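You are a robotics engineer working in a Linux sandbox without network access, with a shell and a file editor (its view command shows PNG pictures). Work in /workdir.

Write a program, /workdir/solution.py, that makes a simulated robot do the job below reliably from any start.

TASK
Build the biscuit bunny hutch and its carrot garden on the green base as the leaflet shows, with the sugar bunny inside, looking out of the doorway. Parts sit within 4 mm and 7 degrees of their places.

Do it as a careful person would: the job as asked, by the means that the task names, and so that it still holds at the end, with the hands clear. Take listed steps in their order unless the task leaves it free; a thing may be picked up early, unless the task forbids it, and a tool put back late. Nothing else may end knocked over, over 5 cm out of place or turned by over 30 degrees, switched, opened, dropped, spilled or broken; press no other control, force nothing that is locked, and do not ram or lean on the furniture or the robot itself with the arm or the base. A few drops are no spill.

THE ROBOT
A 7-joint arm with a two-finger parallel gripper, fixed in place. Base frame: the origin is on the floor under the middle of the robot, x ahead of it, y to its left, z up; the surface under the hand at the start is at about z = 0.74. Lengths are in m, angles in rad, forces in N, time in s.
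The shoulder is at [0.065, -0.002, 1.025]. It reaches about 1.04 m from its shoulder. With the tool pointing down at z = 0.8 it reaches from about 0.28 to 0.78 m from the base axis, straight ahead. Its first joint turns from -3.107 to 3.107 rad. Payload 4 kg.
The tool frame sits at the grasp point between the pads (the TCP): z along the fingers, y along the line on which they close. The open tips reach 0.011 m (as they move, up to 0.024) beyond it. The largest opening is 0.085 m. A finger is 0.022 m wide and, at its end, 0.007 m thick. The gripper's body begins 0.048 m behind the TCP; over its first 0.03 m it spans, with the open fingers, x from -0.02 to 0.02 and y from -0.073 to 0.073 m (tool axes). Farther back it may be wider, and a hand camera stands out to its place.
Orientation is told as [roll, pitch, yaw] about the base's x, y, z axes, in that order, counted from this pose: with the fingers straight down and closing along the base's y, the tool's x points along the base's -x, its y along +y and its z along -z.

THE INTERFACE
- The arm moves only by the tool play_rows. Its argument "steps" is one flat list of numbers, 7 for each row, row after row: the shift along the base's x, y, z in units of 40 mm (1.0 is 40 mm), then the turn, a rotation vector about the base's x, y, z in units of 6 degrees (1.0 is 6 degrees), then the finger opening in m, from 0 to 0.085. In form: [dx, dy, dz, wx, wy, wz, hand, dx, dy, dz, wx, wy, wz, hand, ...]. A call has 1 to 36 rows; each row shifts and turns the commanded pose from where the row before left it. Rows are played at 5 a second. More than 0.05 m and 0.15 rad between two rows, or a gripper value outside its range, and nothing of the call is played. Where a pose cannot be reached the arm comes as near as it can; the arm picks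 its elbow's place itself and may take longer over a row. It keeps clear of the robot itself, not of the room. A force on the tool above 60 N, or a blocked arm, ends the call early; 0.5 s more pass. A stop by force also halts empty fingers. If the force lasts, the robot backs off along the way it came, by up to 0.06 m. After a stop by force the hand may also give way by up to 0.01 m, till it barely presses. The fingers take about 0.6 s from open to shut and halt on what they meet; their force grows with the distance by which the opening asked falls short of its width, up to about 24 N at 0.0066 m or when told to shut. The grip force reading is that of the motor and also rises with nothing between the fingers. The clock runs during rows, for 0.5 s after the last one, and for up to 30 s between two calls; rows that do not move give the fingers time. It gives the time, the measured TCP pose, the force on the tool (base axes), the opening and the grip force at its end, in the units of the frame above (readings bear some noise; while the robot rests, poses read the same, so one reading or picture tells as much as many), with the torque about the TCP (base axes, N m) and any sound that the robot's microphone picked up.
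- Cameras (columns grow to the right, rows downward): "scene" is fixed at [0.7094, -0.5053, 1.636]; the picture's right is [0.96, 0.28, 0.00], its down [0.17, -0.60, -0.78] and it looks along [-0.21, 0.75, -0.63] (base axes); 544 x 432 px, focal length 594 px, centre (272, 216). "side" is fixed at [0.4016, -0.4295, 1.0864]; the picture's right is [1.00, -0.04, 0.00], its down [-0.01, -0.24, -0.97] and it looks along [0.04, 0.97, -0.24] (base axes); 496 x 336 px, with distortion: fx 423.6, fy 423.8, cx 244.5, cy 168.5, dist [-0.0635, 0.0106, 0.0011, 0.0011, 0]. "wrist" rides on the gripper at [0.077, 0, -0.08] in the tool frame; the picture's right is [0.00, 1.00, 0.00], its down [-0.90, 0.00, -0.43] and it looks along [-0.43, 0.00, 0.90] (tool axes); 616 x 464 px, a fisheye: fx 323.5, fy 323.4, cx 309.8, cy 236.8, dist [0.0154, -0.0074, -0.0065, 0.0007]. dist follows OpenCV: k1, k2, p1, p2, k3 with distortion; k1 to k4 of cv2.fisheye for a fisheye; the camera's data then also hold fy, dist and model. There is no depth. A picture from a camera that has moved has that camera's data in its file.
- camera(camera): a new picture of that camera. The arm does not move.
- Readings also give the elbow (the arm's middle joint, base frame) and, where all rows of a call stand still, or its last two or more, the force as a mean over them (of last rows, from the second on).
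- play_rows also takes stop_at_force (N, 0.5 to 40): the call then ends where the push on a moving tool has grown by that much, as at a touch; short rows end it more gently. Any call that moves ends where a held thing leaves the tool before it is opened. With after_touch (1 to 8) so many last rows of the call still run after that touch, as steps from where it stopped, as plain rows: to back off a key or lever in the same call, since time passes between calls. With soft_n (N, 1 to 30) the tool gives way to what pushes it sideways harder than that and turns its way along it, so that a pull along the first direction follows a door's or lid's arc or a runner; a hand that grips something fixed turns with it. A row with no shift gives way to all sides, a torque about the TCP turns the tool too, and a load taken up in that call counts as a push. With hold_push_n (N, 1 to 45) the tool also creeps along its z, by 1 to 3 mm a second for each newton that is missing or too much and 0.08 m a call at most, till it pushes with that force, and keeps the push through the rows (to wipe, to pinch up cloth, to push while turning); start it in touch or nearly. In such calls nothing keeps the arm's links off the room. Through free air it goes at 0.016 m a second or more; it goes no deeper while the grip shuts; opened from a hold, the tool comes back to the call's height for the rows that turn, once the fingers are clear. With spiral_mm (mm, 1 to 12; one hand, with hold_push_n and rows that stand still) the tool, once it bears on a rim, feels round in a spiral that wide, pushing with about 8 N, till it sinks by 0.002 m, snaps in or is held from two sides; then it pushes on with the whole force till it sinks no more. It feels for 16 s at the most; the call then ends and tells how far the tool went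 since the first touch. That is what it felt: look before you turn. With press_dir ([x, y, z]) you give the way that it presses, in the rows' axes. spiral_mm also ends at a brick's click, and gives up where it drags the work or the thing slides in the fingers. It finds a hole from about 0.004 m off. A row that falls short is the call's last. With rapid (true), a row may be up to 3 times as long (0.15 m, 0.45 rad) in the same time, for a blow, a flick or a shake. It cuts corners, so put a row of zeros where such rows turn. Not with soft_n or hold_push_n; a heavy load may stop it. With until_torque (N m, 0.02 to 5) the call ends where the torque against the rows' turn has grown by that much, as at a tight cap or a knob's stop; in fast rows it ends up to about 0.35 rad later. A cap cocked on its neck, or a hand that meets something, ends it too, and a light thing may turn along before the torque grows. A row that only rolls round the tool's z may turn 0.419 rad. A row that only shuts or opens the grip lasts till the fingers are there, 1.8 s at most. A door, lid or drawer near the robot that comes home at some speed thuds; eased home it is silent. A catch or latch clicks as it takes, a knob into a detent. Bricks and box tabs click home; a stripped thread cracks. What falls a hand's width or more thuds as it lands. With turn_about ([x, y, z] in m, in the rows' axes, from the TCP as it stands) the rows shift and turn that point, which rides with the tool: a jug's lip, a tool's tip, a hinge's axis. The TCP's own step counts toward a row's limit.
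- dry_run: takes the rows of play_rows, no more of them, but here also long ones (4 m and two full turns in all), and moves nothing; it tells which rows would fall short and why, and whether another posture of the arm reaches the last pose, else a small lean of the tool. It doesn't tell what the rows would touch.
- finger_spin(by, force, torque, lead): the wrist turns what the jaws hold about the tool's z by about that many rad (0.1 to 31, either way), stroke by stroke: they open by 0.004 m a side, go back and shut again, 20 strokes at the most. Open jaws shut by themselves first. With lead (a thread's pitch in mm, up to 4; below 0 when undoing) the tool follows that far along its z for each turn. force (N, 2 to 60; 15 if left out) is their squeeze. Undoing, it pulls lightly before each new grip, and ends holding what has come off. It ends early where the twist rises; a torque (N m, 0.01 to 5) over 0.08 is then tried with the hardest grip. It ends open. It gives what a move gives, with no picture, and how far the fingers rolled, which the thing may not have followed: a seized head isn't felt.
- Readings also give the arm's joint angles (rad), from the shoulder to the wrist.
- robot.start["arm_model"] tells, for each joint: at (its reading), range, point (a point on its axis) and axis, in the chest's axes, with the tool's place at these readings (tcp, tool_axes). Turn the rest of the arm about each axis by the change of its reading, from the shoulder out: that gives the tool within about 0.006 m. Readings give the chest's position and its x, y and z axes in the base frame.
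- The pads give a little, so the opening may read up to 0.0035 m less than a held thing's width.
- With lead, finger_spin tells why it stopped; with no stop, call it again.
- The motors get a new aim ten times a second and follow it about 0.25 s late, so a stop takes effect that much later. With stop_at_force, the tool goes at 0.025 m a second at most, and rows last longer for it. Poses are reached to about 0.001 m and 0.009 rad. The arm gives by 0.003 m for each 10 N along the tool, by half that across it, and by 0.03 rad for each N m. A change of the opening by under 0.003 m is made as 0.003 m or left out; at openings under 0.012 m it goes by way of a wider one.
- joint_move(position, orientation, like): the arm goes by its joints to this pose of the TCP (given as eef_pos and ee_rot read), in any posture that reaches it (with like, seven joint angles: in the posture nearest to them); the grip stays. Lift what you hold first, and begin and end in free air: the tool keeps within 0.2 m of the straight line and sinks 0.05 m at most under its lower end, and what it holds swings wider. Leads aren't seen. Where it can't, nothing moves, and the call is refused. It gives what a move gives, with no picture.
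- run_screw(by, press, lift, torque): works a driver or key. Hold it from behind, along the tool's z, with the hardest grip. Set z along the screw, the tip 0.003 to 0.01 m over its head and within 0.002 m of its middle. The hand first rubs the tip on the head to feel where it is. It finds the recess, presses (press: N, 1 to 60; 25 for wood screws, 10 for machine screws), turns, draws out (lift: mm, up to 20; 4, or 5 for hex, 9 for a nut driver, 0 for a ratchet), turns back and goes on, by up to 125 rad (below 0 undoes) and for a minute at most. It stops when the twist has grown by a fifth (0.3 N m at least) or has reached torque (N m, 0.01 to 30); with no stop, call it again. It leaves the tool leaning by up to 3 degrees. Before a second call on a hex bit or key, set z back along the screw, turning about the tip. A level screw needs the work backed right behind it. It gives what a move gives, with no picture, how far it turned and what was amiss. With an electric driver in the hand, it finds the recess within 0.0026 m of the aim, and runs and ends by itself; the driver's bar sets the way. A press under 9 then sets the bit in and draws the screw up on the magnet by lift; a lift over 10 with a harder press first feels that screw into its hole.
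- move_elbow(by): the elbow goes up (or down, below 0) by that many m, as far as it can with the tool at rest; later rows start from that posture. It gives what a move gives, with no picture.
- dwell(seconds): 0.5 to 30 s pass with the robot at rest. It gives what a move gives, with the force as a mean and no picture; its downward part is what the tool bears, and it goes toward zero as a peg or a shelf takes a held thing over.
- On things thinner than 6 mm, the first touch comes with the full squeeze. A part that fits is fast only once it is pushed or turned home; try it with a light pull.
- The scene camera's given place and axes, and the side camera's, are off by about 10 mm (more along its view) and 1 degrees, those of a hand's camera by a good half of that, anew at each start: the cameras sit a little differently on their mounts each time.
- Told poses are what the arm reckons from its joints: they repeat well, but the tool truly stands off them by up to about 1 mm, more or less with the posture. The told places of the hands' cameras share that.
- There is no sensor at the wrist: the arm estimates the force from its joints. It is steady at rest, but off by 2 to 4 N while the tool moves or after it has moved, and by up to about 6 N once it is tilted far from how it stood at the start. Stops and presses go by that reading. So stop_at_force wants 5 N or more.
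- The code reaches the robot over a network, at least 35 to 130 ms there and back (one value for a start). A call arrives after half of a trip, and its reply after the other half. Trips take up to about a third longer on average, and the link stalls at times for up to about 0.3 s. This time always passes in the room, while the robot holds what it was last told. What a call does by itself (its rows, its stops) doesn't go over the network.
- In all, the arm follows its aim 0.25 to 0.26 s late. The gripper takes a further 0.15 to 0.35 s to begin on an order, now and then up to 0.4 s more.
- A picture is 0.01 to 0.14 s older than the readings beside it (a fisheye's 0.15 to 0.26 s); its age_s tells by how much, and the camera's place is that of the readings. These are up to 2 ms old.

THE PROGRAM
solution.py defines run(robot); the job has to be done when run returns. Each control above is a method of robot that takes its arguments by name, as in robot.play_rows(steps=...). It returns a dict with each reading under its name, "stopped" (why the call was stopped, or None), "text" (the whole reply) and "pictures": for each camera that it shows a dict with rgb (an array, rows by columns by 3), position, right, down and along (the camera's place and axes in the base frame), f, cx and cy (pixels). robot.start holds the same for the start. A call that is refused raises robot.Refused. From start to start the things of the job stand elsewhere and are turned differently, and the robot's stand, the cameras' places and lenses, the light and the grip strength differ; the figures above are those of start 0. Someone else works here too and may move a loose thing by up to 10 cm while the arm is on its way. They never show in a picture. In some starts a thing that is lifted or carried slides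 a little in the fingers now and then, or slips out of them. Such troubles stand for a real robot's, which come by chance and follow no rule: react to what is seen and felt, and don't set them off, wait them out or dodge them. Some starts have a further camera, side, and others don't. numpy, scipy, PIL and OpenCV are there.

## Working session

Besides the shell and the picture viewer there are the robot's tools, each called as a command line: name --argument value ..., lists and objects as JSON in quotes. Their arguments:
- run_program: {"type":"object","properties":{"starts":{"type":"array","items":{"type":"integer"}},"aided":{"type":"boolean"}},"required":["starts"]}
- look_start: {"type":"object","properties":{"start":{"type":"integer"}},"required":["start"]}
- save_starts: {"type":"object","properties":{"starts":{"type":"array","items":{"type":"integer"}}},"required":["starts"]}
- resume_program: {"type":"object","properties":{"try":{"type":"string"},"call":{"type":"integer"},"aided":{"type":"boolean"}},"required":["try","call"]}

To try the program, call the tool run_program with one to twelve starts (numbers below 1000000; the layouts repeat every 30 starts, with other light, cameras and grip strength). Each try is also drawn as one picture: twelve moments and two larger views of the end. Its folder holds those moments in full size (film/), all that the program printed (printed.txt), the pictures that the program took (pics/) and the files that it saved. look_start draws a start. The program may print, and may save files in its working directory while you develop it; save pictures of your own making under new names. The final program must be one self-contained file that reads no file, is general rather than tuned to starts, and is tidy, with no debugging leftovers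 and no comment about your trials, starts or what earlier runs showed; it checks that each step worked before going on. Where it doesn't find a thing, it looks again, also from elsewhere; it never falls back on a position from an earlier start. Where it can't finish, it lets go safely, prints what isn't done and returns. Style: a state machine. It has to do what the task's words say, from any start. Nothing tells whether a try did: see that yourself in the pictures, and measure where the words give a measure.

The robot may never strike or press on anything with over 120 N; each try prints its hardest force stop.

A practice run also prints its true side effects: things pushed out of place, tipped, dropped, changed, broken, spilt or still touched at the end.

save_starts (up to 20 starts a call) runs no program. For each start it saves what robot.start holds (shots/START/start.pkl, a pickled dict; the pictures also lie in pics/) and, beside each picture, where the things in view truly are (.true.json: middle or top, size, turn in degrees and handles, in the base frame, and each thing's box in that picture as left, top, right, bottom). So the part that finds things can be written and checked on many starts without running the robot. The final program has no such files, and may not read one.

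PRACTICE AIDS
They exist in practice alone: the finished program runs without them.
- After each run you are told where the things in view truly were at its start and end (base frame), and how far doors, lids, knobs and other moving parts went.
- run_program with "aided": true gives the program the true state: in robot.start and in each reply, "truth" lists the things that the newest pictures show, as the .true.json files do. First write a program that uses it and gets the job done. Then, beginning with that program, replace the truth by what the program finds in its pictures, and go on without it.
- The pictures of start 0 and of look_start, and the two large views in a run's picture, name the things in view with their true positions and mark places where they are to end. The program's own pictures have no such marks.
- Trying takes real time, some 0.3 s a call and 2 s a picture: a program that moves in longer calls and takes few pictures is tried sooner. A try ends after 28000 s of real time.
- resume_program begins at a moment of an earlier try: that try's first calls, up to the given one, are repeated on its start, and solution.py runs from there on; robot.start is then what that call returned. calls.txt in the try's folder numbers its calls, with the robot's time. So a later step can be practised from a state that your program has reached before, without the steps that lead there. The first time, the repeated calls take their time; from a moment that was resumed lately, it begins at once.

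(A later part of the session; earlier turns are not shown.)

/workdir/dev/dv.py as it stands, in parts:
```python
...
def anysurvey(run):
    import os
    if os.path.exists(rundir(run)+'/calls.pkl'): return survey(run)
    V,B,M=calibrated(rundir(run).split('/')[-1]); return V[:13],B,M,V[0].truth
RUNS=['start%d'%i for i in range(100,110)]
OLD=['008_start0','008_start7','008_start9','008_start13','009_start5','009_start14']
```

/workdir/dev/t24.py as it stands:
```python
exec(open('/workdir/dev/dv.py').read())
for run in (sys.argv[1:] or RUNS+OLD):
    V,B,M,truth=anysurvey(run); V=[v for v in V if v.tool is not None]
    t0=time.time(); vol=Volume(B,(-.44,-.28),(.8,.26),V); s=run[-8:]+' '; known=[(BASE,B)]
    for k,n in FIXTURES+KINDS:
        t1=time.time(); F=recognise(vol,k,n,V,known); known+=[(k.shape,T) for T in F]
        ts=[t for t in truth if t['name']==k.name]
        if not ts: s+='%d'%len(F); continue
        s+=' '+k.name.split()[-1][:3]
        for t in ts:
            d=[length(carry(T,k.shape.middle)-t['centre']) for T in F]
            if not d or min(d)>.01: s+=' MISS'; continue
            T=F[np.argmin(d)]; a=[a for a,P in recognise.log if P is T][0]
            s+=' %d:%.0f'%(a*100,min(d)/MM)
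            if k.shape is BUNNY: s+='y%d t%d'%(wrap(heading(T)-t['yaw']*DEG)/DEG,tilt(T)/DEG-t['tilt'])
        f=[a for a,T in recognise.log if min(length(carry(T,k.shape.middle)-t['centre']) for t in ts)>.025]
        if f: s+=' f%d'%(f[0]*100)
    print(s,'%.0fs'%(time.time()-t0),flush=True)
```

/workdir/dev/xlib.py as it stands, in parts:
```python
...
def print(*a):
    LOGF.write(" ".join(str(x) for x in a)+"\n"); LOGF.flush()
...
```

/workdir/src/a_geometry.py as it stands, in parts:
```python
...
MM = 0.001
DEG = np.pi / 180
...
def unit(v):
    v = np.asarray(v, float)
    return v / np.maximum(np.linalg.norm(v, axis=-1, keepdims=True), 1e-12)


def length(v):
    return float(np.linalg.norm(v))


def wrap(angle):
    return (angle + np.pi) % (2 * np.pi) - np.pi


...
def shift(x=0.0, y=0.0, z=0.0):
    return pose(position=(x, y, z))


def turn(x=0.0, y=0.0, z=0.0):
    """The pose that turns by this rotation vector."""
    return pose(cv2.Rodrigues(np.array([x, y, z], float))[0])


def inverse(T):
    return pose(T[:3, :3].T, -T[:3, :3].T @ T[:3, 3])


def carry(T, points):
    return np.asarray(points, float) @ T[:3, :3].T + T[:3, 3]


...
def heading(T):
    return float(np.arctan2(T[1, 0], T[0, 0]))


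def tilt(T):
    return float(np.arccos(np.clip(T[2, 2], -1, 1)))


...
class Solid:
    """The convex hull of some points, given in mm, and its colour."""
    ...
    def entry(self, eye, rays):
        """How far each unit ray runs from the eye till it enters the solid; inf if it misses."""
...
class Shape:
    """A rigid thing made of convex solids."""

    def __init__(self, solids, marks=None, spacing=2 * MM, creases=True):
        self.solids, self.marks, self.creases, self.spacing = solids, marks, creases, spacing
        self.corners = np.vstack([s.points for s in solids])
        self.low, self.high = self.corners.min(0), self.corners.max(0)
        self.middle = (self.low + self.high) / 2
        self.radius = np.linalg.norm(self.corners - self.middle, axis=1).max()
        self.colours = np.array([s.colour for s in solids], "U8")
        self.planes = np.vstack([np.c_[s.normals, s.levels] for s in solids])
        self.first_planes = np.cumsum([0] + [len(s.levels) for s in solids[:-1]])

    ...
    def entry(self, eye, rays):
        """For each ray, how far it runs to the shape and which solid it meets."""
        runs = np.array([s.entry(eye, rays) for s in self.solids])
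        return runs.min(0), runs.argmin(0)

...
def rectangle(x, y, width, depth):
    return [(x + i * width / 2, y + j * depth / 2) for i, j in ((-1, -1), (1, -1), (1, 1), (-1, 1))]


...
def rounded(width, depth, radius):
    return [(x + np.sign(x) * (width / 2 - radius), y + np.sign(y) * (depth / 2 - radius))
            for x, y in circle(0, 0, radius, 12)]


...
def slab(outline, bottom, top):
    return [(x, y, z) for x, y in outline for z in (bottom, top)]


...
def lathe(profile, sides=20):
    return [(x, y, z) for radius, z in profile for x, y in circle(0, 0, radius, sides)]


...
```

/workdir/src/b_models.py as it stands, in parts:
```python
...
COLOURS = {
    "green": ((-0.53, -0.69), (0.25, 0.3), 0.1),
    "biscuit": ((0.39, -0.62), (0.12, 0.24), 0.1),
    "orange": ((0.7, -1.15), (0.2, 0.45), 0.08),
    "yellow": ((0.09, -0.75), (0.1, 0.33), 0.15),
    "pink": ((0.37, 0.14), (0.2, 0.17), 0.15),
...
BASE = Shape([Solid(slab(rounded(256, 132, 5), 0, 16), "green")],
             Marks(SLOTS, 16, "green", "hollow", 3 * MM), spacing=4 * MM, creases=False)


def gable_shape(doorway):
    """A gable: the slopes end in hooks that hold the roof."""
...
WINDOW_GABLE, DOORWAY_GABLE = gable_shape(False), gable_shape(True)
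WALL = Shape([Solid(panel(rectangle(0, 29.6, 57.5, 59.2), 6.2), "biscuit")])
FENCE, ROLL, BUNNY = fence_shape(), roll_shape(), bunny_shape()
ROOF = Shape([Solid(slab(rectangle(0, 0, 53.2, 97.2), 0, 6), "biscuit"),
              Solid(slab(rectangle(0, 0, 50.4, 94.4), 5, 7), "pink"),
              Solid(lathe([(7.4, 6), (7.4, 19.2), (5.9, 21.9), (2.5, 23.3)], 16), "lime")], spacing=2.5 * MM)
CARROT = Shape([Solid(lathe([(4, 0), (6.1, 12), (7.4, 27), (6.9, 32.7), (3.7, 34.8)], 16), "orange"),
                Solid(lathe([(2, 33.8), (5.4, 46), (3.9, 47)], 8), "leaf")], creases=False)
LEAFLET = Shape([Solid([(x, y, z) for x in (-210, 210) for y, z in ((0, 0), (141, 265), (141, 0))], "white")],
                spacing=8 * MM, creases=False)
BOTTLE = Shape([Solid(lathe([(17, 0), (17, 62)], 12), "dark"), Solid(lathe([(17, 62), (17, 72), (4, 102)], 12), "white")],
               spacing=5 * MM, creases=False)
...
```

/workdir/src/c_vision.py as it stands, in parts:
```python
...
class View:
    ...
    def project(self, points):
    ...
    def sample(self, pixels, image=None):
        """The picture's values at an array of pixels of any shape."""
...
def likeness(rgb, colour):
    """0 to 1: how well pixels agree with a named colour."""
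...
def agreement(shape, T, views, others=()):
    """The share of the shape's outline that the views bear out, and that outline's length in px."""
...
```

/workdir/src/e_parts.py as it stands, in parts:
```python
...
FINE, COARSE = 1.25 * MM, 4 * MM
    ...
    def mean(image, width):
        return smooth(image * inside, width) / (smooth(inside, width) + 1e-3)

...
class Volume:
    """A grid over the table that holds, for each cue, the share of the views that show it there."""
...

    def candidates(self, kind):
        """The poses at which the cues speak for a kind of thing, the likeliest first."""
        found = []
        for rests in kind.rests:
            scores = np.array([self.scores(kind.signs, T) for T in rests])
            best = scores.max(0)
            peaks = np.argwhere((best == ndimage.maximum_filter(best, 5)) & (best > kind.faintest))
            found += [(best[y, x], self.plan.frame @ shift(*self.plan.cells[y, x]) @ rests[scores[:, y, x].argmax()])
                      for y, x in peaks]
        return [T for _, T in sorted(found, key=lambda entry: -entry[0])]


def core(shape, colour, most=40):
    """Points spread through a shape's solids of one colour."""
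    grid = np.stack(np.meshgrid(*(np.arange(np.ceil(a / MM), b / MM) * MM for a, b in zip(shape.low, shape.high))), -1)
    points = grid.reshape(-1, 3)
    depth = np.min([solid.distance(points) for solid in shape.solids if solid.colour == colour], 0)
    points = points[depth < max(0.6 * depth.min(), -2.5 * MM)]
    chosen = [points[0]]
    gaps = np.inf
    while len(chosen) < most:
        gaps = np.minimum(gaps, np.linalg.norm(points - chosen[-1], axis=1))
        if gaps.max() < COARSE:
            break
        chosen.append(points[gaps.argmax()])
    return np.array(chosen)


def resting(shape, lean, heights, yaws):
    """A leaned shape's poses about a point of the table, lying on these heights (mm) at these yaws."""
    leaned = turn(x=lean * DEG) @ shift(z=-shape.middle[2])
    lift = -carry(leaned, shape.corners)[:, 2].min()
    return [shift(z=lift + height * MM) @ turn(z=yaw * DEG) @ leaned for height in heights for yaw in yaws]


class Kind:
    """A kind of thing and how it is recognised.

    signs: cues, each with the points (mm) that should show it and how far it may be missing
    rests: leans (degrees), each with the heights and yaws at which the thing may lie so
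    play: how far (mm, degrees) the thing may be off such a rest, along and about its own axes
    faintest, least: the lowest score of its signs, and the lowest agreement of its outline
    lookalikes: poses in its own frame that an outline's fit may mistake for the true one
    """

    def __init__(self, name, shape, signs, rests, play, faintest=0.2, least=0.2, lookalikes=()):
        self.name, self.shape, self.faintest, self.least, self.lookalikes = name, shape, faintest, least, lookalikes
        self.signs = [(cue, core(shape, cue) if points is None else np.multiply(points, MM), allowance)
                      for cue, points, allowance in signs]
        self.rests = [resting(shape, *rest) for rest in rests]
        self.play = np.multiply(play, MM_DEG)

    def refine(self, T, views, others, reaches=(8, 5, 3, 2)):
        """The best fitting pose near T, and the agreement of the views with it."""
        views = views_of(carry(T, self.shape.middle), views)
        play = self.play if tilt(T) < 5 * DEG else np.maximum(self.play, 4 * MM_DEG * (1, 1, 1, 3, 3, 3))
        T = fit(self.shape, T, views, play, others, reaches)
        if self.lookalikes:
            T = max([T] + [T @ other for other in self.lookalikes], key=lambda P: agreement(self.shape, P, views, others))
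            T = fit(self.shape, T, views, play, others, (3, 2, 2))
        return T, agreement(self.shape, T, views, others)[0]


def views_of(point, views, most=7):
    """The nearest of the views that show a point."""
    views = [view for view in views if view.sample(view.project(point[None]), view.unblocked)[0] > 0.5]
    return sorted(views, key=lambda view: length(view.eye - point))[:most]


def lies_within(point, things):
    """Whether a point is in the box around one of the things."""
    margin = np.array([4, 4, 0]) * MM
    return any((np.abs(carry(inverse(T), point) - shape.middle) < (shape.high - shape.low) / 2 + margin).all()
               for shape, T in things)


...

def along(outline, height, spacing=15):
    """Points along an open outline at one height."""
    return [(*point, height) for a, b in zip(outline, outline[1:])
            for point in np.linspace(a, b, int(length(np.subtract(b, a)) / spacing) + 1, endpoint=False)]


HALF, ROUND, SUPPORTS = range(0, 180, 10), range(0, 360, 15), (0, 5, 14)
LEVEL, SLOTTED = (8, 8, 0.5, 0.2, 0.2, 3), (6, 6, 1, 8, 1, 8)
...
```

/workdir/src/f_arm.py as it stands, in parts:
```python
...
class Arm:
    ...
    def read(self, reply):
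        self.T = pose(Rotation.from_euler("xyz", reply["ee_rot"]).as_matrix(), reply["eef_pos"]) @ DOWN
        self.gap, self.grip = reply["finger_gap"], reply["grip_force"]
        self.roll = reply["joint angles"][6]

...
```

```bash
cd /workdir && python - <<'E'
s=open('src/e_parts.py').read()
a=s.index('    def candidates('); b=s.index('def core(')
s=s[:a]+'''    def candidates(self, kind, known):
        """The poses at which the cues speak for a kind of thing, the likeliest first."""
        cells = self.plan.cells
        ground = np.zeros(cells.shape[:2])
        for shape, T in known:
            if shape.flat:
                ground[lies_within(carry(self.plan.frame, np.dstack([cells, ground + MM])), [(shape, T)])] = shape.high[2]
        found = []
        for rests in kind.rests:
            footprint = np.ptp(carry(rests[0], kind.shape.corners), axis=0)[:2].max()
            poses, scores = [], []
            for level in np.unique(ground):
                borne = ndimage.maximum_filter(ground == level, int(footprint / 2 / COARSE))
                for T in (shift(z=level) @ rest for rest in rests):
                    if carry(T, kind.shape.corners)[:, 2].min() > -MM and (level == 0 or not kind.shape.flat):
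                        poses.append(T)
                        scores.append(self.scores(kind.signs, T) * borne)
            if poses:
                best, which = np.max(scores, 0), np.argmax(scores, 0)
                for y, x in np.argwhere((best == ndimage.maximum_filter(best, 5)) & (best > kind.faintest)):
                    found.append((best[y, x], self.plan.frame @ shift(*cells[y, x]) @ poses[which[y, x]]))
        found.sort(key=lambda entry: -entry[0])
        return [T for _, T in found if not lies_within(carry(T, kind.shape.middle), known)]


'''+s[b:]
a=s.index('def resting('); b=s.index('class Kind')
s=s[:a]+'''def resting(shape, lean, yaws, sunk=0):
    """A leaned shape's poses about a point of the ground, at these yaws, sunk in by so many mm."""
    leaned = turn(x=lean * DEG) @ shift(z=-shape.middle[2])
    lift = -carry(leaned, shape.corners)[:, 2].min() - sunk * MM
    return [shift(z=lift) @ turn(z=yaw * DEG) @ leaned for yaw in yaws]


'''+s[b:]
s=s.replace('each with the heights and yaws at which the thing may lie so','each with the yaws at which the thing may rest so, and how deep in a slot')
a=s.index('def lies_within('); b=s.index('def along(')
s=s[:a]+'''def lies_within(points, things):
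    """Whether points are in the box around one of the things."""
    margin = np.array([4, 4, 0]) * MM
    return np.any([(np.abs(carry(inverse(T), points) - shape.middle) < (shape.high - shape.low) / 2 + margin).all(-1)
                   for shape, T in things], 0)


def recognise(volume, kind, count, views, known):
    """The poses of up to so many things of a kind, apart from the things known."""
    fits = [kind.refine(T, views, known) for T in volume.candidates(kind, known)[:3 * count + kind.doubts]]
    found = []
    for T, share in sorted(fits, key=lambda entry: -entry[1]):
        if share > kind.least and not lies_within(carry(T, kind.shape.middle), known + found):
            found.append((kind.shape, T))
    recognise.log = sorted([(round(s, 2), T) for T, s in fits], key=lambda e: -e[0])
    return [T for _, T in found[:count]]


'''+s[b:]
s=s.replace('lookalikes=()):','doubts=2, lookalikes=()):').replace('''        self.name, self.shape, self.faintest, self.least, self.lookalikes = name, shape, faintest, least, lookalikes
''','''        self.name, self.shape, self.lookalikes = name, shape, lookalikes
        self.faintest, self.least, self.doubts = faintest, least, doubts
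''').replace('''    lookalikes: poses''','''    doubts: how many further candidates are worth a fit
    lookalikes: poses''').replace('''        if self.lookalikes:
''','''        if self.lookalikes and agreement(self.shape, T, views, others)[0] > 0.7 * self.least:
''')
s=s[:s.index('HALF, ROUND, SUPPORTS')]+'''HALF, ROUND = range(0, 180, 10), range(0, 360, 15)
LEVEL, SLOTTED = (8, 8, 0.5, 0.2, 0.2, 3), (6, 6, 1, 8, 1, 8)


def rack_kind(name, width, depth, height):
    shape = Shape([Solid(slab(rounded(width, depth, 4), 0, height), "white")], spacing=5 * MM, flat=True)
    inner, outer = (rectangle(0, 0, width + more, depth + more) for more in (-10, 16))
    signs = [("white", along(inner + inner[:1], height), 0), ("wood", along(outer + outer[:1], height), 0.2)]
    return Kind(name, shape, signs, [(0, range(0, 180, 3))], LEVEL, doubts=0)


FIXTURES = [
    (Kind("leaflet", LEAFLET, [("white", along([(-204, 4), (204, 4)], 7), 0),
                               ("wood", along([(-222, 40), (-222, -9), (222, -9), (222, 40)], 0), 0)],
          [(0, range(-12, 13, 2))], LEVEL, doubts=0), 1),
    (rack_kind("wall rack", 126, 200, 14), 1), (rack_kind("fence rack", 110, 210, 14), 1),
    (rack_kind("tray", 270, 104, 5), 1),
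    (Kind("bottle", BOTTLE, [("sugar", lathe([(12, 68), (0, 88)], 8), 0), ("wood", lathe([(26, 72)], 12), 0.3)],
          [(0, [0])], LEVEL, least=0.18), 4)]
KINDS = [
    (Kind("doorway gable", DOORWAY_GABLE, [("biscuit", None, 0)], [(0, HALF, 10)], SLOTTED, 0.3, 0.3), 1),
    (Kind("window gable", WINDOW_GABLE, [("biscuit", None, 0)], [(0, HALF, 10)], SLOTTED, 0.3, 0.3), 1),
    (Kind("biscuit wall", WALL, [("biscuit", None, 0)], [(0, HALF, 10)], SLOTTED, 0.3, 0.3), 2),
    (Kind("sugar fence", FENCE, [("yellow", None, 0)], [(0, HALF, 10)], SLOTTED, 0.3, 0.3), 3),
    (Kind("biscuit roof", ROOF, [("pink", None, 0), ("leaf", [(0, 0, 15)], 0.5)], [(0, HALF)], (6, 6, 5, 8, 8, 8), 0.3, 0.14), 2),
    (Kind("wafer roll", ROLL, [("rings", [(0, 0, z) for z in range(-40, 41, 5)], 0)],
         [(90, range(0, 180, 6))], (6, 6, 6, 8, 8, 0.1), 0.15, 0.25, lookalikes=[shift(z=-12 * MM), shift(z=12 * MM)]), 1),
    (Kind("marzipan carrot", CARROT, [("orange", None, 0), ("leaf", [(0, 0, 42)], 0.5)],
         [(0, [0]), (88, ROUND), (60, ROUND)], (5, 5, 3, 1, 1, 0.1), 0.1, 0.3), 4),
    (Kind("sugar bunny", BUNNY, [("sugar", core(BUNNY, "white") / MM, 0)],
         [(0, [0]), (90, ROUND), (65, ROUND)], (6, 6, 2, 1, 1, 15), 0.3, 0.3, 20,
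         lookalikes=[turn(z=yaw * DEG) for yaw in range(30, 360, 30)]), 1),
]
'''
open('src/e_parts.py','w').write(s)
s=open('src/a_geometry.py').read()
s=s.replace('''spacing=2 * MM, creases=True):
        self.solids, self.marks, self.creases, self.spacing = solids, marks, creases, spacing
''','''spacing=2 * MM, creases=True, flat=False):
        self.solids, self.marks, self.creases, self.spacing, self.flat = solids, marks, creases, spacing, flat
''').replace('"""A rigid thing made of convex solids."""','"""A rigid thing made of convex solids; a flat one is ground that other things rest on."""')
open('src/a_geometry.py','w').write(s)
s=open('src/b_models.py').read()
s=s.replace('spacing=4 * MM, creases=False)\n\n\ndef gable','spacing=4 * MM, creases=False, flat=True)\n\n\ndef gable')
open('src/b_models.py','w').write(s)
E
sed -i 's/(.8,.26)/(.56,.26)/' dev/t24.py; python dev/t24.py | sed 's/wal.*roo/roo/'
```

```text
start100 11113 gab 45:1 f41 gab 46:1 f20 roo 22:2 24:1 rol 49:2 f16 car 36:2 50:1 54:3 46:3 bun 40:3y0 t0 f28 9s
start101 11112 gab 49:2 f47 gab 54:2 f14 roo 31:2 28:1 rol 55:2 f12 car 56:2 63:2 52:1 51:2 bun 46:2y3 t0 f25 10s
start102 11112 gab 50:1 f49 gab 52:2 f23 roo 34:1 32:1 rol 50:1 f13 car 45:1 65:1 64:1 60:1 f31 bun 39:1y1 t0 f25 9s
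start103 11112 gab 42:1 f41 gab 45:1 f21 roo 30:1 24:2 rol 59:1 f16 car 33:1 49:1 46:1 48:1 bun 41:1y-150 t0 f27 9s
start104 11113 gab 52:2 f48 gab 52:1 f23 roo 35:1 26:1 rol 53:1 f11 car 60:2 67:1 55:2 52:2 bun MISS f72 10s
start105 11112 gab 57:1 f51 gab 56:1 f19 roo 31:1 31:1 rol 50:1 f16 car 56:2 62:1 47:2 66:1 bun MISS f35 9s
start106 11112 gab 54:1 f48 gab 52:2 f18 roo 26:1 27:1 rol 54:1 f18 car 61:2 51:1 64:1 53:1 f30 bun 45:0y-171 t0 f28 8s
start107 11112 gab 46:2 f43 gab 47:2 f22 roo 37:2 20:2 rol 46:2 f9 car 50:1 40:2 42:2 59:0 bun 57:3y3 t0 f34 8s
start108 11112 gab 60:1 f47 gab 52:1 f19 roo 27:1 30:0 rol 54:2 f16 car 55:2 63:2 65:1 48:1 bun 51:2y0 t0 f28 9s
start109 11112 gab 49:2 f46 gab 49:1 f13 roo 26:1 27:0 rol 57:1 f9 car 47:2 63:2 54:1 59:2 bun MISS f26 8s
8_start0 11113 gab 43:1 f41 gab 46:1 f18 roo 24:1 21:1 rol 48:2 f16 car 42:3 62:3 42:3 57:2 bun 48:3y-3 t0 f31 10s
8_start7 11112 gab 50:2 f45 gab 51:2 f17 roo 27:2 27:2 rol 48:1 f14 car 47:1 56:1 48:1 49:1 f31 bun 53:6y143 t23 f25 9s
8_start9 11112 gab 52:1 f50 gab 54:1 f14 roo 28:1 36:1 rol 56:1 f19 car 53:2 63:1 56:2 69:0 bun MISS f26 8s
_start13 11112 gab 51:1 f45 gab 50:1 f18 roo 34:1 27:1 rol 62:2 f14 car 39:2 57:2 53:2 62:2 bun 44:3y162 t0 f28 10s
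9_start5 11112 gab 48:1 f45 gab 49:1 f19 roo 24:1 24:1 rol 50:1 f15 car 55:1 59:2 70:3 49:2 bun 40:2y-172 t0 f28 9s
_start14 11112 gab MISS f55 gab MISS f53 roo 32:1 26:1 rol 56:2 f20 car 56:2 55:1 54:2 57:2 bun 50:2y2 t0 f38 9s
```

```bash
cd /workdir && cat > dev/t28.py <<'E'
exec(open('/workdir/dev/dv.py').read())
COLOURS['rose']=((0.45,0.08),(0.28,0.15),0.15)
EARS=np.array([(x,-2.2,z) for x in (-4.3,4.3) for z in (39.5,43,46.5)]+[(0,-12.2,29)])*MM
def face_score(poses,views):
    R,p=poses[:,:3,:3],poses[:,:3,3]; total=0
    def seen(view,points,normal):
        X=np.einsum('nij,kj->nki',R,points)+p[:,None]; px=view.project(X)
        facing=(unit(view.eye-X[:,0])*(R@unit(normal))).sum(1)
        return view.sample(px),np.clip(facing-.1,0,.5)*2*view.sample(px[:,0],view.unblocked)
    for view in views:
        rgb,w=seen(view,EARS,(0,-1,.15)); total=total+w*(likeness(rgb,'rose').mean(1)-.2)*2
        for x in (-4.3,4.3):
            pts=(carry(turn(-.3,0,x/9),[(0,0,0),(2.8,.4,0),(-2.8,.4,0),(0,.4,2.8),(0,.4,-2.8)])+(x,-10.8,32.1))*MM
            rgb,w=seen(view,pts,(x/9,-.85,.3)); l=rgb.mean(-1)
            total=total+w*(np.clip(4*(1-l[:,0]/(np.sort(l[:,1:],1)[:,1]+1e-3)),0,1)*likeness(rgb[:,1:],'white').mean(1)-.2)*.5
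    return total
def face(T,views,reach=6,step=1.5):
    g=np.arange(-reach,reach+.1,step)*MM; S=np.array([shift(x,y) for x in g for y in g]); Z=np.array([turn(z=a*DEG) for a in range(0,360,10)])
    P=(T@S[:,None]@Z[None]).reshape(-1,4,4); s=face_score(P,views); return P[s.argmax()],s.max()
KD={k.name:k for k,_ in KINDS}; k=KD['sugar bunny']; k.lookalikes=()
for run in sys.argv[1:] or RUNS+OLD:
    V,B,M,truth=anysurvey(run); V=[v for v in V if v.tool is not None]; t=[t for t in truth if t['name']==k.name][0]
    vol=Volume(B,(-.44,-.28),(.56,.26),V); known=[(BASE,B)]
    for f,n in FIXTURES: known+=[(f.shape,T) for T in recognise(vol,f,n,V,known)]
    s=run[-8:]+' '; fs=[]
    for i,T in enumerate(vol.candidates(k,known)[:24]):
        U=views_of(carry(T,k.shape.middle),V); T1,a=k.refine(T,V,known); T2,sc=face(T if a<.3 else T1,U); d=length(carry(T2,k.shape.middle)-t['centre'])
        if d<.012: s+='#%d t%d a%d f%.1f d%d y%d | '%(i,tilt(T2)/DEG,100*a,sc,d/MM,wrap(heading(T2)-t['yaw']*DEG)/DEG)
        else: fs.append((sc,a))
    print(s,'false',np.max(fs,0))
E
python dev/t28.py
```

```text
start100 #0 t0 a35 f0.2 d4 y119 |  false [0.77 0.25]
start101 #7 t0 a38 f1.7 d1 y0 |  false [0.12 0.33]
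start102 #11 t0 a31 f2.2 d2 y-1 | #12 t65 a19 f0.3 d4 y119 |  false [1.88 0.24]
start103 #14 t0 a40 f2.8 d2 y0 | #19 t65 a29 f0.0 d11 y52 |  false [0.19 0.27]
start104 #10 t0 a46 f0.5 d2 y-11 | #11 t64 a20 f-0.0 d10 y-73 | #14 t64 a23 f0.0 d7 y178 |  false [0.63 0.74]
start105 #3 t90 a14 f0.1 d11 y125 | #9 t0 a31 f3.2 d2 y3 |  false [0.27 0.28]
start106 #19 t0 a44 f2.2 d1 y-1 |  false [0.67 0.29]
start107 #0 t0 a42 f0.7 d2 y2 |  false [3.67 0.32]
start108 #12 t0 a38 f1.1 d2 y0 | #22 t89 a21 f0.0 d11 y126 |  false [0.57 0.28]
start109 #0 t0 a17 f1.5 d1 y-6 |  false [0.34 0.24]
8_start0 #2 t63 a47 f0.3 d3 y-121 | #3 t0 a27 f0.3 d6 y-114 |  false [0.2  0.25]
8_start7 #0 t65 a52 f2.3 d3 y0 | #2 t93 a48 f1.2 d3 y-22 | #4 t0 a27 f0.4 d7 y40 |  false [0.28 0.23]
8_start9 #0 t0 a23 f0.2 d0 y0 | #2 t90 a19 f0.0 d9 y-171 | #5 t64 a16 f0.0 d7 y178 | #6 t64 a20 f0.2 d8 y162 |  false [0.17 0.25]
_start13 #9 t0 a43 f2.2 d3 y-3 | #18 t65 a27 f0.0 d9 y-109 |  false [0.14 0.3 ]
9_start5 #13 t0 a39 f2.5 d2 y-2 | #14 t65 a24 f0.0 d9 y59 |  false [0.13 0.25]
_start14 #15 t0 a45 f0.4 d2 y6 | #22 t64 a25 f0.1 d10 y-96 |  false [0.31 0.31]
```

```bash
cd /workdir && cat dev/xlib.py | sed -n 1,68p; sed -n 1,68p dev/x4.py; grep -i -m3 -A2 "stop" runs/009_start5/printed.txt | cut -c1-400 | head -20
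```

```text
import numpy as np, time, pickle
LOGF=open("dev.txt","w")
def print(*a):
    LOGF.write(" ".join(str(x) for x in a)+"\n"); LOGF.flush()
from scipy.spatial.transform import Rotation as Rot
R0=np.diag([-1.,1,-1])
def rz(a): return Rot.from_rotvec([0,0,a]).as_matrix()
def rv(v): return Rot.from_rotvec(v).as_matrix()
CAMP=np.array([0.077,0,-0.08]); CAMR=np.array([[0,1,0],[-0.903,0,-0.429],[-0.429,0,0.903]]).T
class Arm:
    def __init__(s,robot):
        s.r=robot; s.take(robot.start); s.g=0.085; s.log=[]
    def take(s,o):
        s.o=o; s.p=np.array(o['eef_pos']); s.R=Rot.from_euler('xyz',o['ee_rot']).as_matrix()@R0
        if o.get('truth'): s.truth=o['truth']
    def rows(s,p,R,g,step=0.04,turn=0.13,hold=0):
        d=np.array(p)-s.p; w=Rot.from_matrix(R@s.R.T).as_rotvec()
        n=max(1,int(np.ceil(max(np.linalg.norm(d)/step,np.linalg.norm(w)/turn))))
        return [list(d/n/0.04)+list(w/n/np.radians(6))+[g] for _ in range(n)]+[[0]*6+[g]]*hold
    def go(s,p,R=None,g=None,step=0.04,turn=0.13,hold=0,**kw):
        R=s.R if R is None else R
        if g is not None: s.g=g
        rows=s.rows(p,R,s.g,step,turn,hold)
        for i in range(0,len(rows),36):
            t=time.time()
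            o=s.r.play_rows(steps=[float(x) for r in rows[i:i+36] for x in r],**kw); s.take(o)
            if o['stopped']: print('STOP',o['stopped']); break
        print('go err',((s.p-p)*1000).round(1),np.degrees(Rot.from_matrix(s.R@R.T).as_rotvec()).round(2),'F',o['force'],'gap',o['finger_gap'],o['grip_force'],'t',o['time'],'rt %.1f'%(time.time()-t),list(o.get('pictures',{})),'q',o['joint angles'])
        return o
    def pic(s,c='wrist',tag=''):
        t=time.time(); o=s.r.camera(camera=c); s.truth=o.get('truth')
        s.log.append(dict(tag=tag,cam=c,pic=o['pictures'][c],p=s.p,R=s.R,truth=o.get('truth'),gap=s.o['finger_gap']))
        print('pic',len(s.log)-1,tag,c,'rt %.1f'%(time.time()-t))
        return o
    def save(s): pickle.dump(s.log,open('log.pkl','wb'))
def find(T,n):
    T=T['things'] if isinstance(T,dict) else T
    return [t for t in T if t['name']==n]
def look_pose(target,az,tilt,dist):
    """camera looks at target, heading az, tool tilted forward by tilt"""
    R=rz(az)@rv([0,-tilt,0])@R0
    along=R@CAMR[:,2]; return np.array(target)-along*dist-R@CAMP,R
SH=np.array([.06,0,1.025])
def wrap(a): return (a+np.pi)%(2*np.pi)-np.pi
def split(R):
    z=-R[:,2]; ax=np.cross([0,0,1.],z); s=np.linalg.norm(ax); sw=ax/max(s,1e-12)*np.arctan2(s,z[2])
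    M=rv(-sw)@R@R0; return sw,np.arctan2(M[1,0],M[0,0])
def wrist_of(p,R): return p-R[:,2]*0.3095
def azim(p,R):
    w=wrist_of(p,R)-SH; return np.arctan2(w[1],w[0])
def reach(p,R): return np.linalg.norm(wrist_of(p,R)-SH)
def rel_yaw(p,R): return wrap(split(R)[1]-azim(p,R)+np.pi)
def fly(a,p,R,g=None,step=0.04,turn=0.13,zsafe=None):
    if g is not None: a.g=g
    s0,y0=split(a.R); s1,y1=split(R)
    r0=rel_yaw(a.p,a.R); q7=a.o['joint angles'][6]; r0+=2*np.pi*round((q7-r0)/(2*np.pi))
    y0=r0-np.pi+azim(a.p,a.R); y1=rel_yaw(p,R)-np.pi+azim(p,R)
    n=max(1,int(np.ceil(max(np.linalg.norm(p-a.p)/step,(abs(y1-y0)+np.linalg.norm(s1-s0))/turn))))
    P=[a.p+(p-a.p)*i/n for i in range(n+1)]; Rs=[rv(s0+(s1-s0)*i/n)@rz(y0+(y1-y0)*i/n)@R0 for i in range(n+1)]
    if zsafe:
        for i in range(n+1): P[i]=P[i]+[0,0,max(0,min(zsafe-P[i][2],0.012*min(i,n-i)))]
    rows=[list((P[i+1]-P[i])/0.04)+list(Rot.from_matrix(Rs[i+1]@Rs[i].T).as_rotvec()/np.radians(6))+[a.g] for i in range(n)]
    rows+=[[0]*6+[a.g]]
    for i in range(0,len(rows),36):
        o=a.r.play_rows(steps=[float(x) for r in rows[i:i+36] for x in r]); a.take(o)
        if o['stopped']: print('STOP',o['stopped']); break
    print('fly err',((a.p-p)*1000).round(1),np.degrees(Rot.from_matrix(a.R@R.T).as_rotvec()).round(2),'reach %.3f rel %.2f'%(reach(p,R),rel_yaw(p,R)),'q',o['joint angles'])
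    return o
def run(robot):
    a=Arm(robot); T=robot.start['truth']; D=np.radians
    try: job(robot,a,T,D)
    finally: a.save()
def job(robot,a,T,D):
    a.log.append(dict(tag='start',cam='wrist',pic=robot.start['pictures']['wrist'],p=a.p,R=a.R,truth=T,gap=0.085))
    b=find(T,'garden base')[0]; c=np.array([*b['centre'][:2],0]); yaw=np.radians(b['yaw']); G=rz(yaw); W=lambda *p:c+G@np.array(p)
    def view(t,h,tilt,d,tag,zs=0.9):
        p,R=look_pose(t,yaw+D(h),D(tilt),d)
        for k in range(40):
            if reach(p,R)<0.72: break
            az=azim(p,R); Q=rv(np.array([np.sin(az),-np.cos(az),0])*D(1)); R=Q@R; p=t+Q@(p-t)
        fly(a,p,R,step=0.04,turn=0.14); a.pic(tag=tag)
    for u,v,h,tilt,d in [(-0.16,-0.07,0,0,0.33),(-0.02,0,0,-15,0.2),(0.06,-0.07,0,0,0.33),(0.30,-0.07,0,0,0.33),(0.30,-0.11,-90,-10,0.33),(0.08,-0.13,-90,-5,0.33),(0.03,0,-90,-25,0.22),(-0.2,-0.1,-90,-10,0.33),(-0.23,-0.07,-180,0,0.33),(0,0,-180,10,0.22),(0,-0.07,-180,0,0.33),(0.24,-0.07,-180,0,0.33)]:
        view(W(u,v,0.756),h,tilt,d,'survey')
    V=[View(l['pic'],None,pose(l['R'],l['p']),l['gap']) for l in a.log]
    B,M=calibrate(shift(c[0],c[1],0.74)@turn(z=yaw),V); print('base',B[:3,3],np.degrees(heading(B)),b)
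    c=np.array([*B[:2,3],0]); yaw=heading(B); G=rz(yaw); W=lambda *p:c+G@np.array(p)
    def best(p,h,n=2):
        hs=[h+k*2*np.pi/n for k in range(n)]
        return min(hs,key=lambda h:abs(rel_yaw(p,rz(h)@R0)))
    def settle(p,R):
        a.go(p,R,hold=1)
        if np.linalg.norm(a.p-p)>0.0005: a.go(p,R,hold=1)
    def move(t,deep,gap,h,dest,R2,tag,lift=0.03,carryz=0.93,open_by=0.008,extra=0.003,ap=None):
        R=rz(h)@R0; tip=tip_reach(gap)
        p=np.array([*t['centre'][:2],t['foot_top_z'][0]+deep+tip])
        if a.p[2]<carryz-0.002: a.go([*a.p[:2],carryz])
        fly(a,np.array([*p[:2],carryz]),R,g=gap+0.014)
        top=np.array([*p[:2],t['foot_top_z'][1]+tip+0.012]); settle(top,R); a.pic(tag=tag+' hover')
        a.go(p,R,step=0.01,hold=1); a.pic(tag=tag+' around')
        a.go(a.p,a.R,g=0.0,hold=3); print('GRIP',tag,a.o['text']); a.pic(tag=tag+' gripped')
        a.go(p+[0,0,lift],R,step=0.008,hold=1); a.pic(tag=tag+' lifted')
        a.go([*p[:2],carryz],R)
        q=dest+R2[:,2]*-(deep+tip); ap=np.array([0,0,1.]) if ap is None else ap
        fly(a,np.array([*(q+ap*0.02)[:2],carryz]),R2)
        settle(q+ap*0.02,R2); a.pic(tag=tag+' above')
        settle(q+ap*0.015,R2); a.pic(tag=tag+' above2')
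        a.go(q-ap*extra,R2,step=0.003,stop_at_force=7); print('PUT',tag,((a.p-q)*1000).round(1),a.o['text']); a.pic(tag=tag+' put')
        a.go(a.p,a.R,g=gap+open_by,hold=3); a.pic(tag=tag+' released')
        a.go(a.p-R2[:,2]*0.04,a.R,step=0.015,hold=1); a.pic(tag=tag+' left')
    t=find(T,'sugar bunny')[0]; p=np.array(t['centre'])
    for k in (0,2,1,3):
        h=D(t['yaw'])+k*np.pi/2; h2=yaw+k*np.pi/2
        if abs(rel_yaw(p,rz(h)@R0))<2.8 and abs(rel_yaw(W(-.06,0,.8),rz(h2)@R0))<2.8: break
    move(t,0.006,0.026,h,W(-0.06,-0.005,0.752),rz(h2)@R0,'bunny',extra=0.008)
    def panel_move(t,deep,u,v,h2,tag):
        move(t,deep,0.007,best(np.array(t['centre']),D(t['yaw'])),W(u,v,0.744),rz(best(W(u,v,.8),yaw+h2))@R0,tag,lift=0.03,carryz=0.97,extra=0.006)
    panel_move(find(T,'window gable')[0],0.070,-0.06,0.037,0,'window')
    w=find(T,'biscuit wall')
    panel_move(w[0],0.040,-0.099,0,np.pi/2,'wall0'); panel_move(w[1],0.040,-0.021,0,np.pi/2,'wall1')
    panel_move(find(T,'doorway gable')[0],0.070,-0.06,-0.037,0,'door')
    s=D(32.5)
    for t,side in zip(find(T,'biscuit roof'),(-1,1)):
        n=G@np.array([side*np.sin(s),0,np.cos(s)]); along=G@np.array([side*np.cos(s),0,-np.sin(s)])
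        dest=W(-0.06+side*0.047,0,0.744+0.065)-along*0.028
        R2=G@rv([0,side*s,0])@rz(0 if side<0 else np.pi)@R0
        move(t,0.009,0.014,best(np.array(t['centre']),D(t['yaw'])),dest,R2,'roof%d'%side,carryz=0.96,ap=n,extra=0.006)
    t=find(T,'wafer roll')[0]
    move(t,0.0035,0.013,best(np.array(t['centre']),D(t['yaw'])+np.pi/2),W(-0.06,0,0.744+0.097),rz(yaw-np.pi/2)@R0,'roll',carryz=0.94,extra=0.006)
    cs=sorted(find(T,'marzipan carrot'),key=lambda t:np.hypot(t['centre'][0]-0.06,t['centre'][1]))
    for t,(u,v) in zip(cs[:3],[(0.04,0.019),(0.04,-0.019),(0.08,0.019)]):
        move(t,0.022,0.015,yaw+np.pi,W(u,v,0.744),rz(yaw+np.pi)@R0,'carrot',carryz=0.90,extra=0.006)
    for t,(u,v,h2) in zip(find(T,'sugar fence'),[(0.062,0.05,0),(0.112,0,np.pi/2),(0.062,-0.05,0)]):
        panel_move(t,0.020,u,v,h2,'fence')
    a.go([*a.p[:2],0.95],g=0.085)
    for u,v,h,tilt,d in [(0.0,0,-180,20,0.2),(0,0,-90,-20,0.22),(-0.06,0,0,10,0.22),(0,0,30,30,0.22)]:
        view(W(u,v,0.80),h,tilt,d,'end')
```

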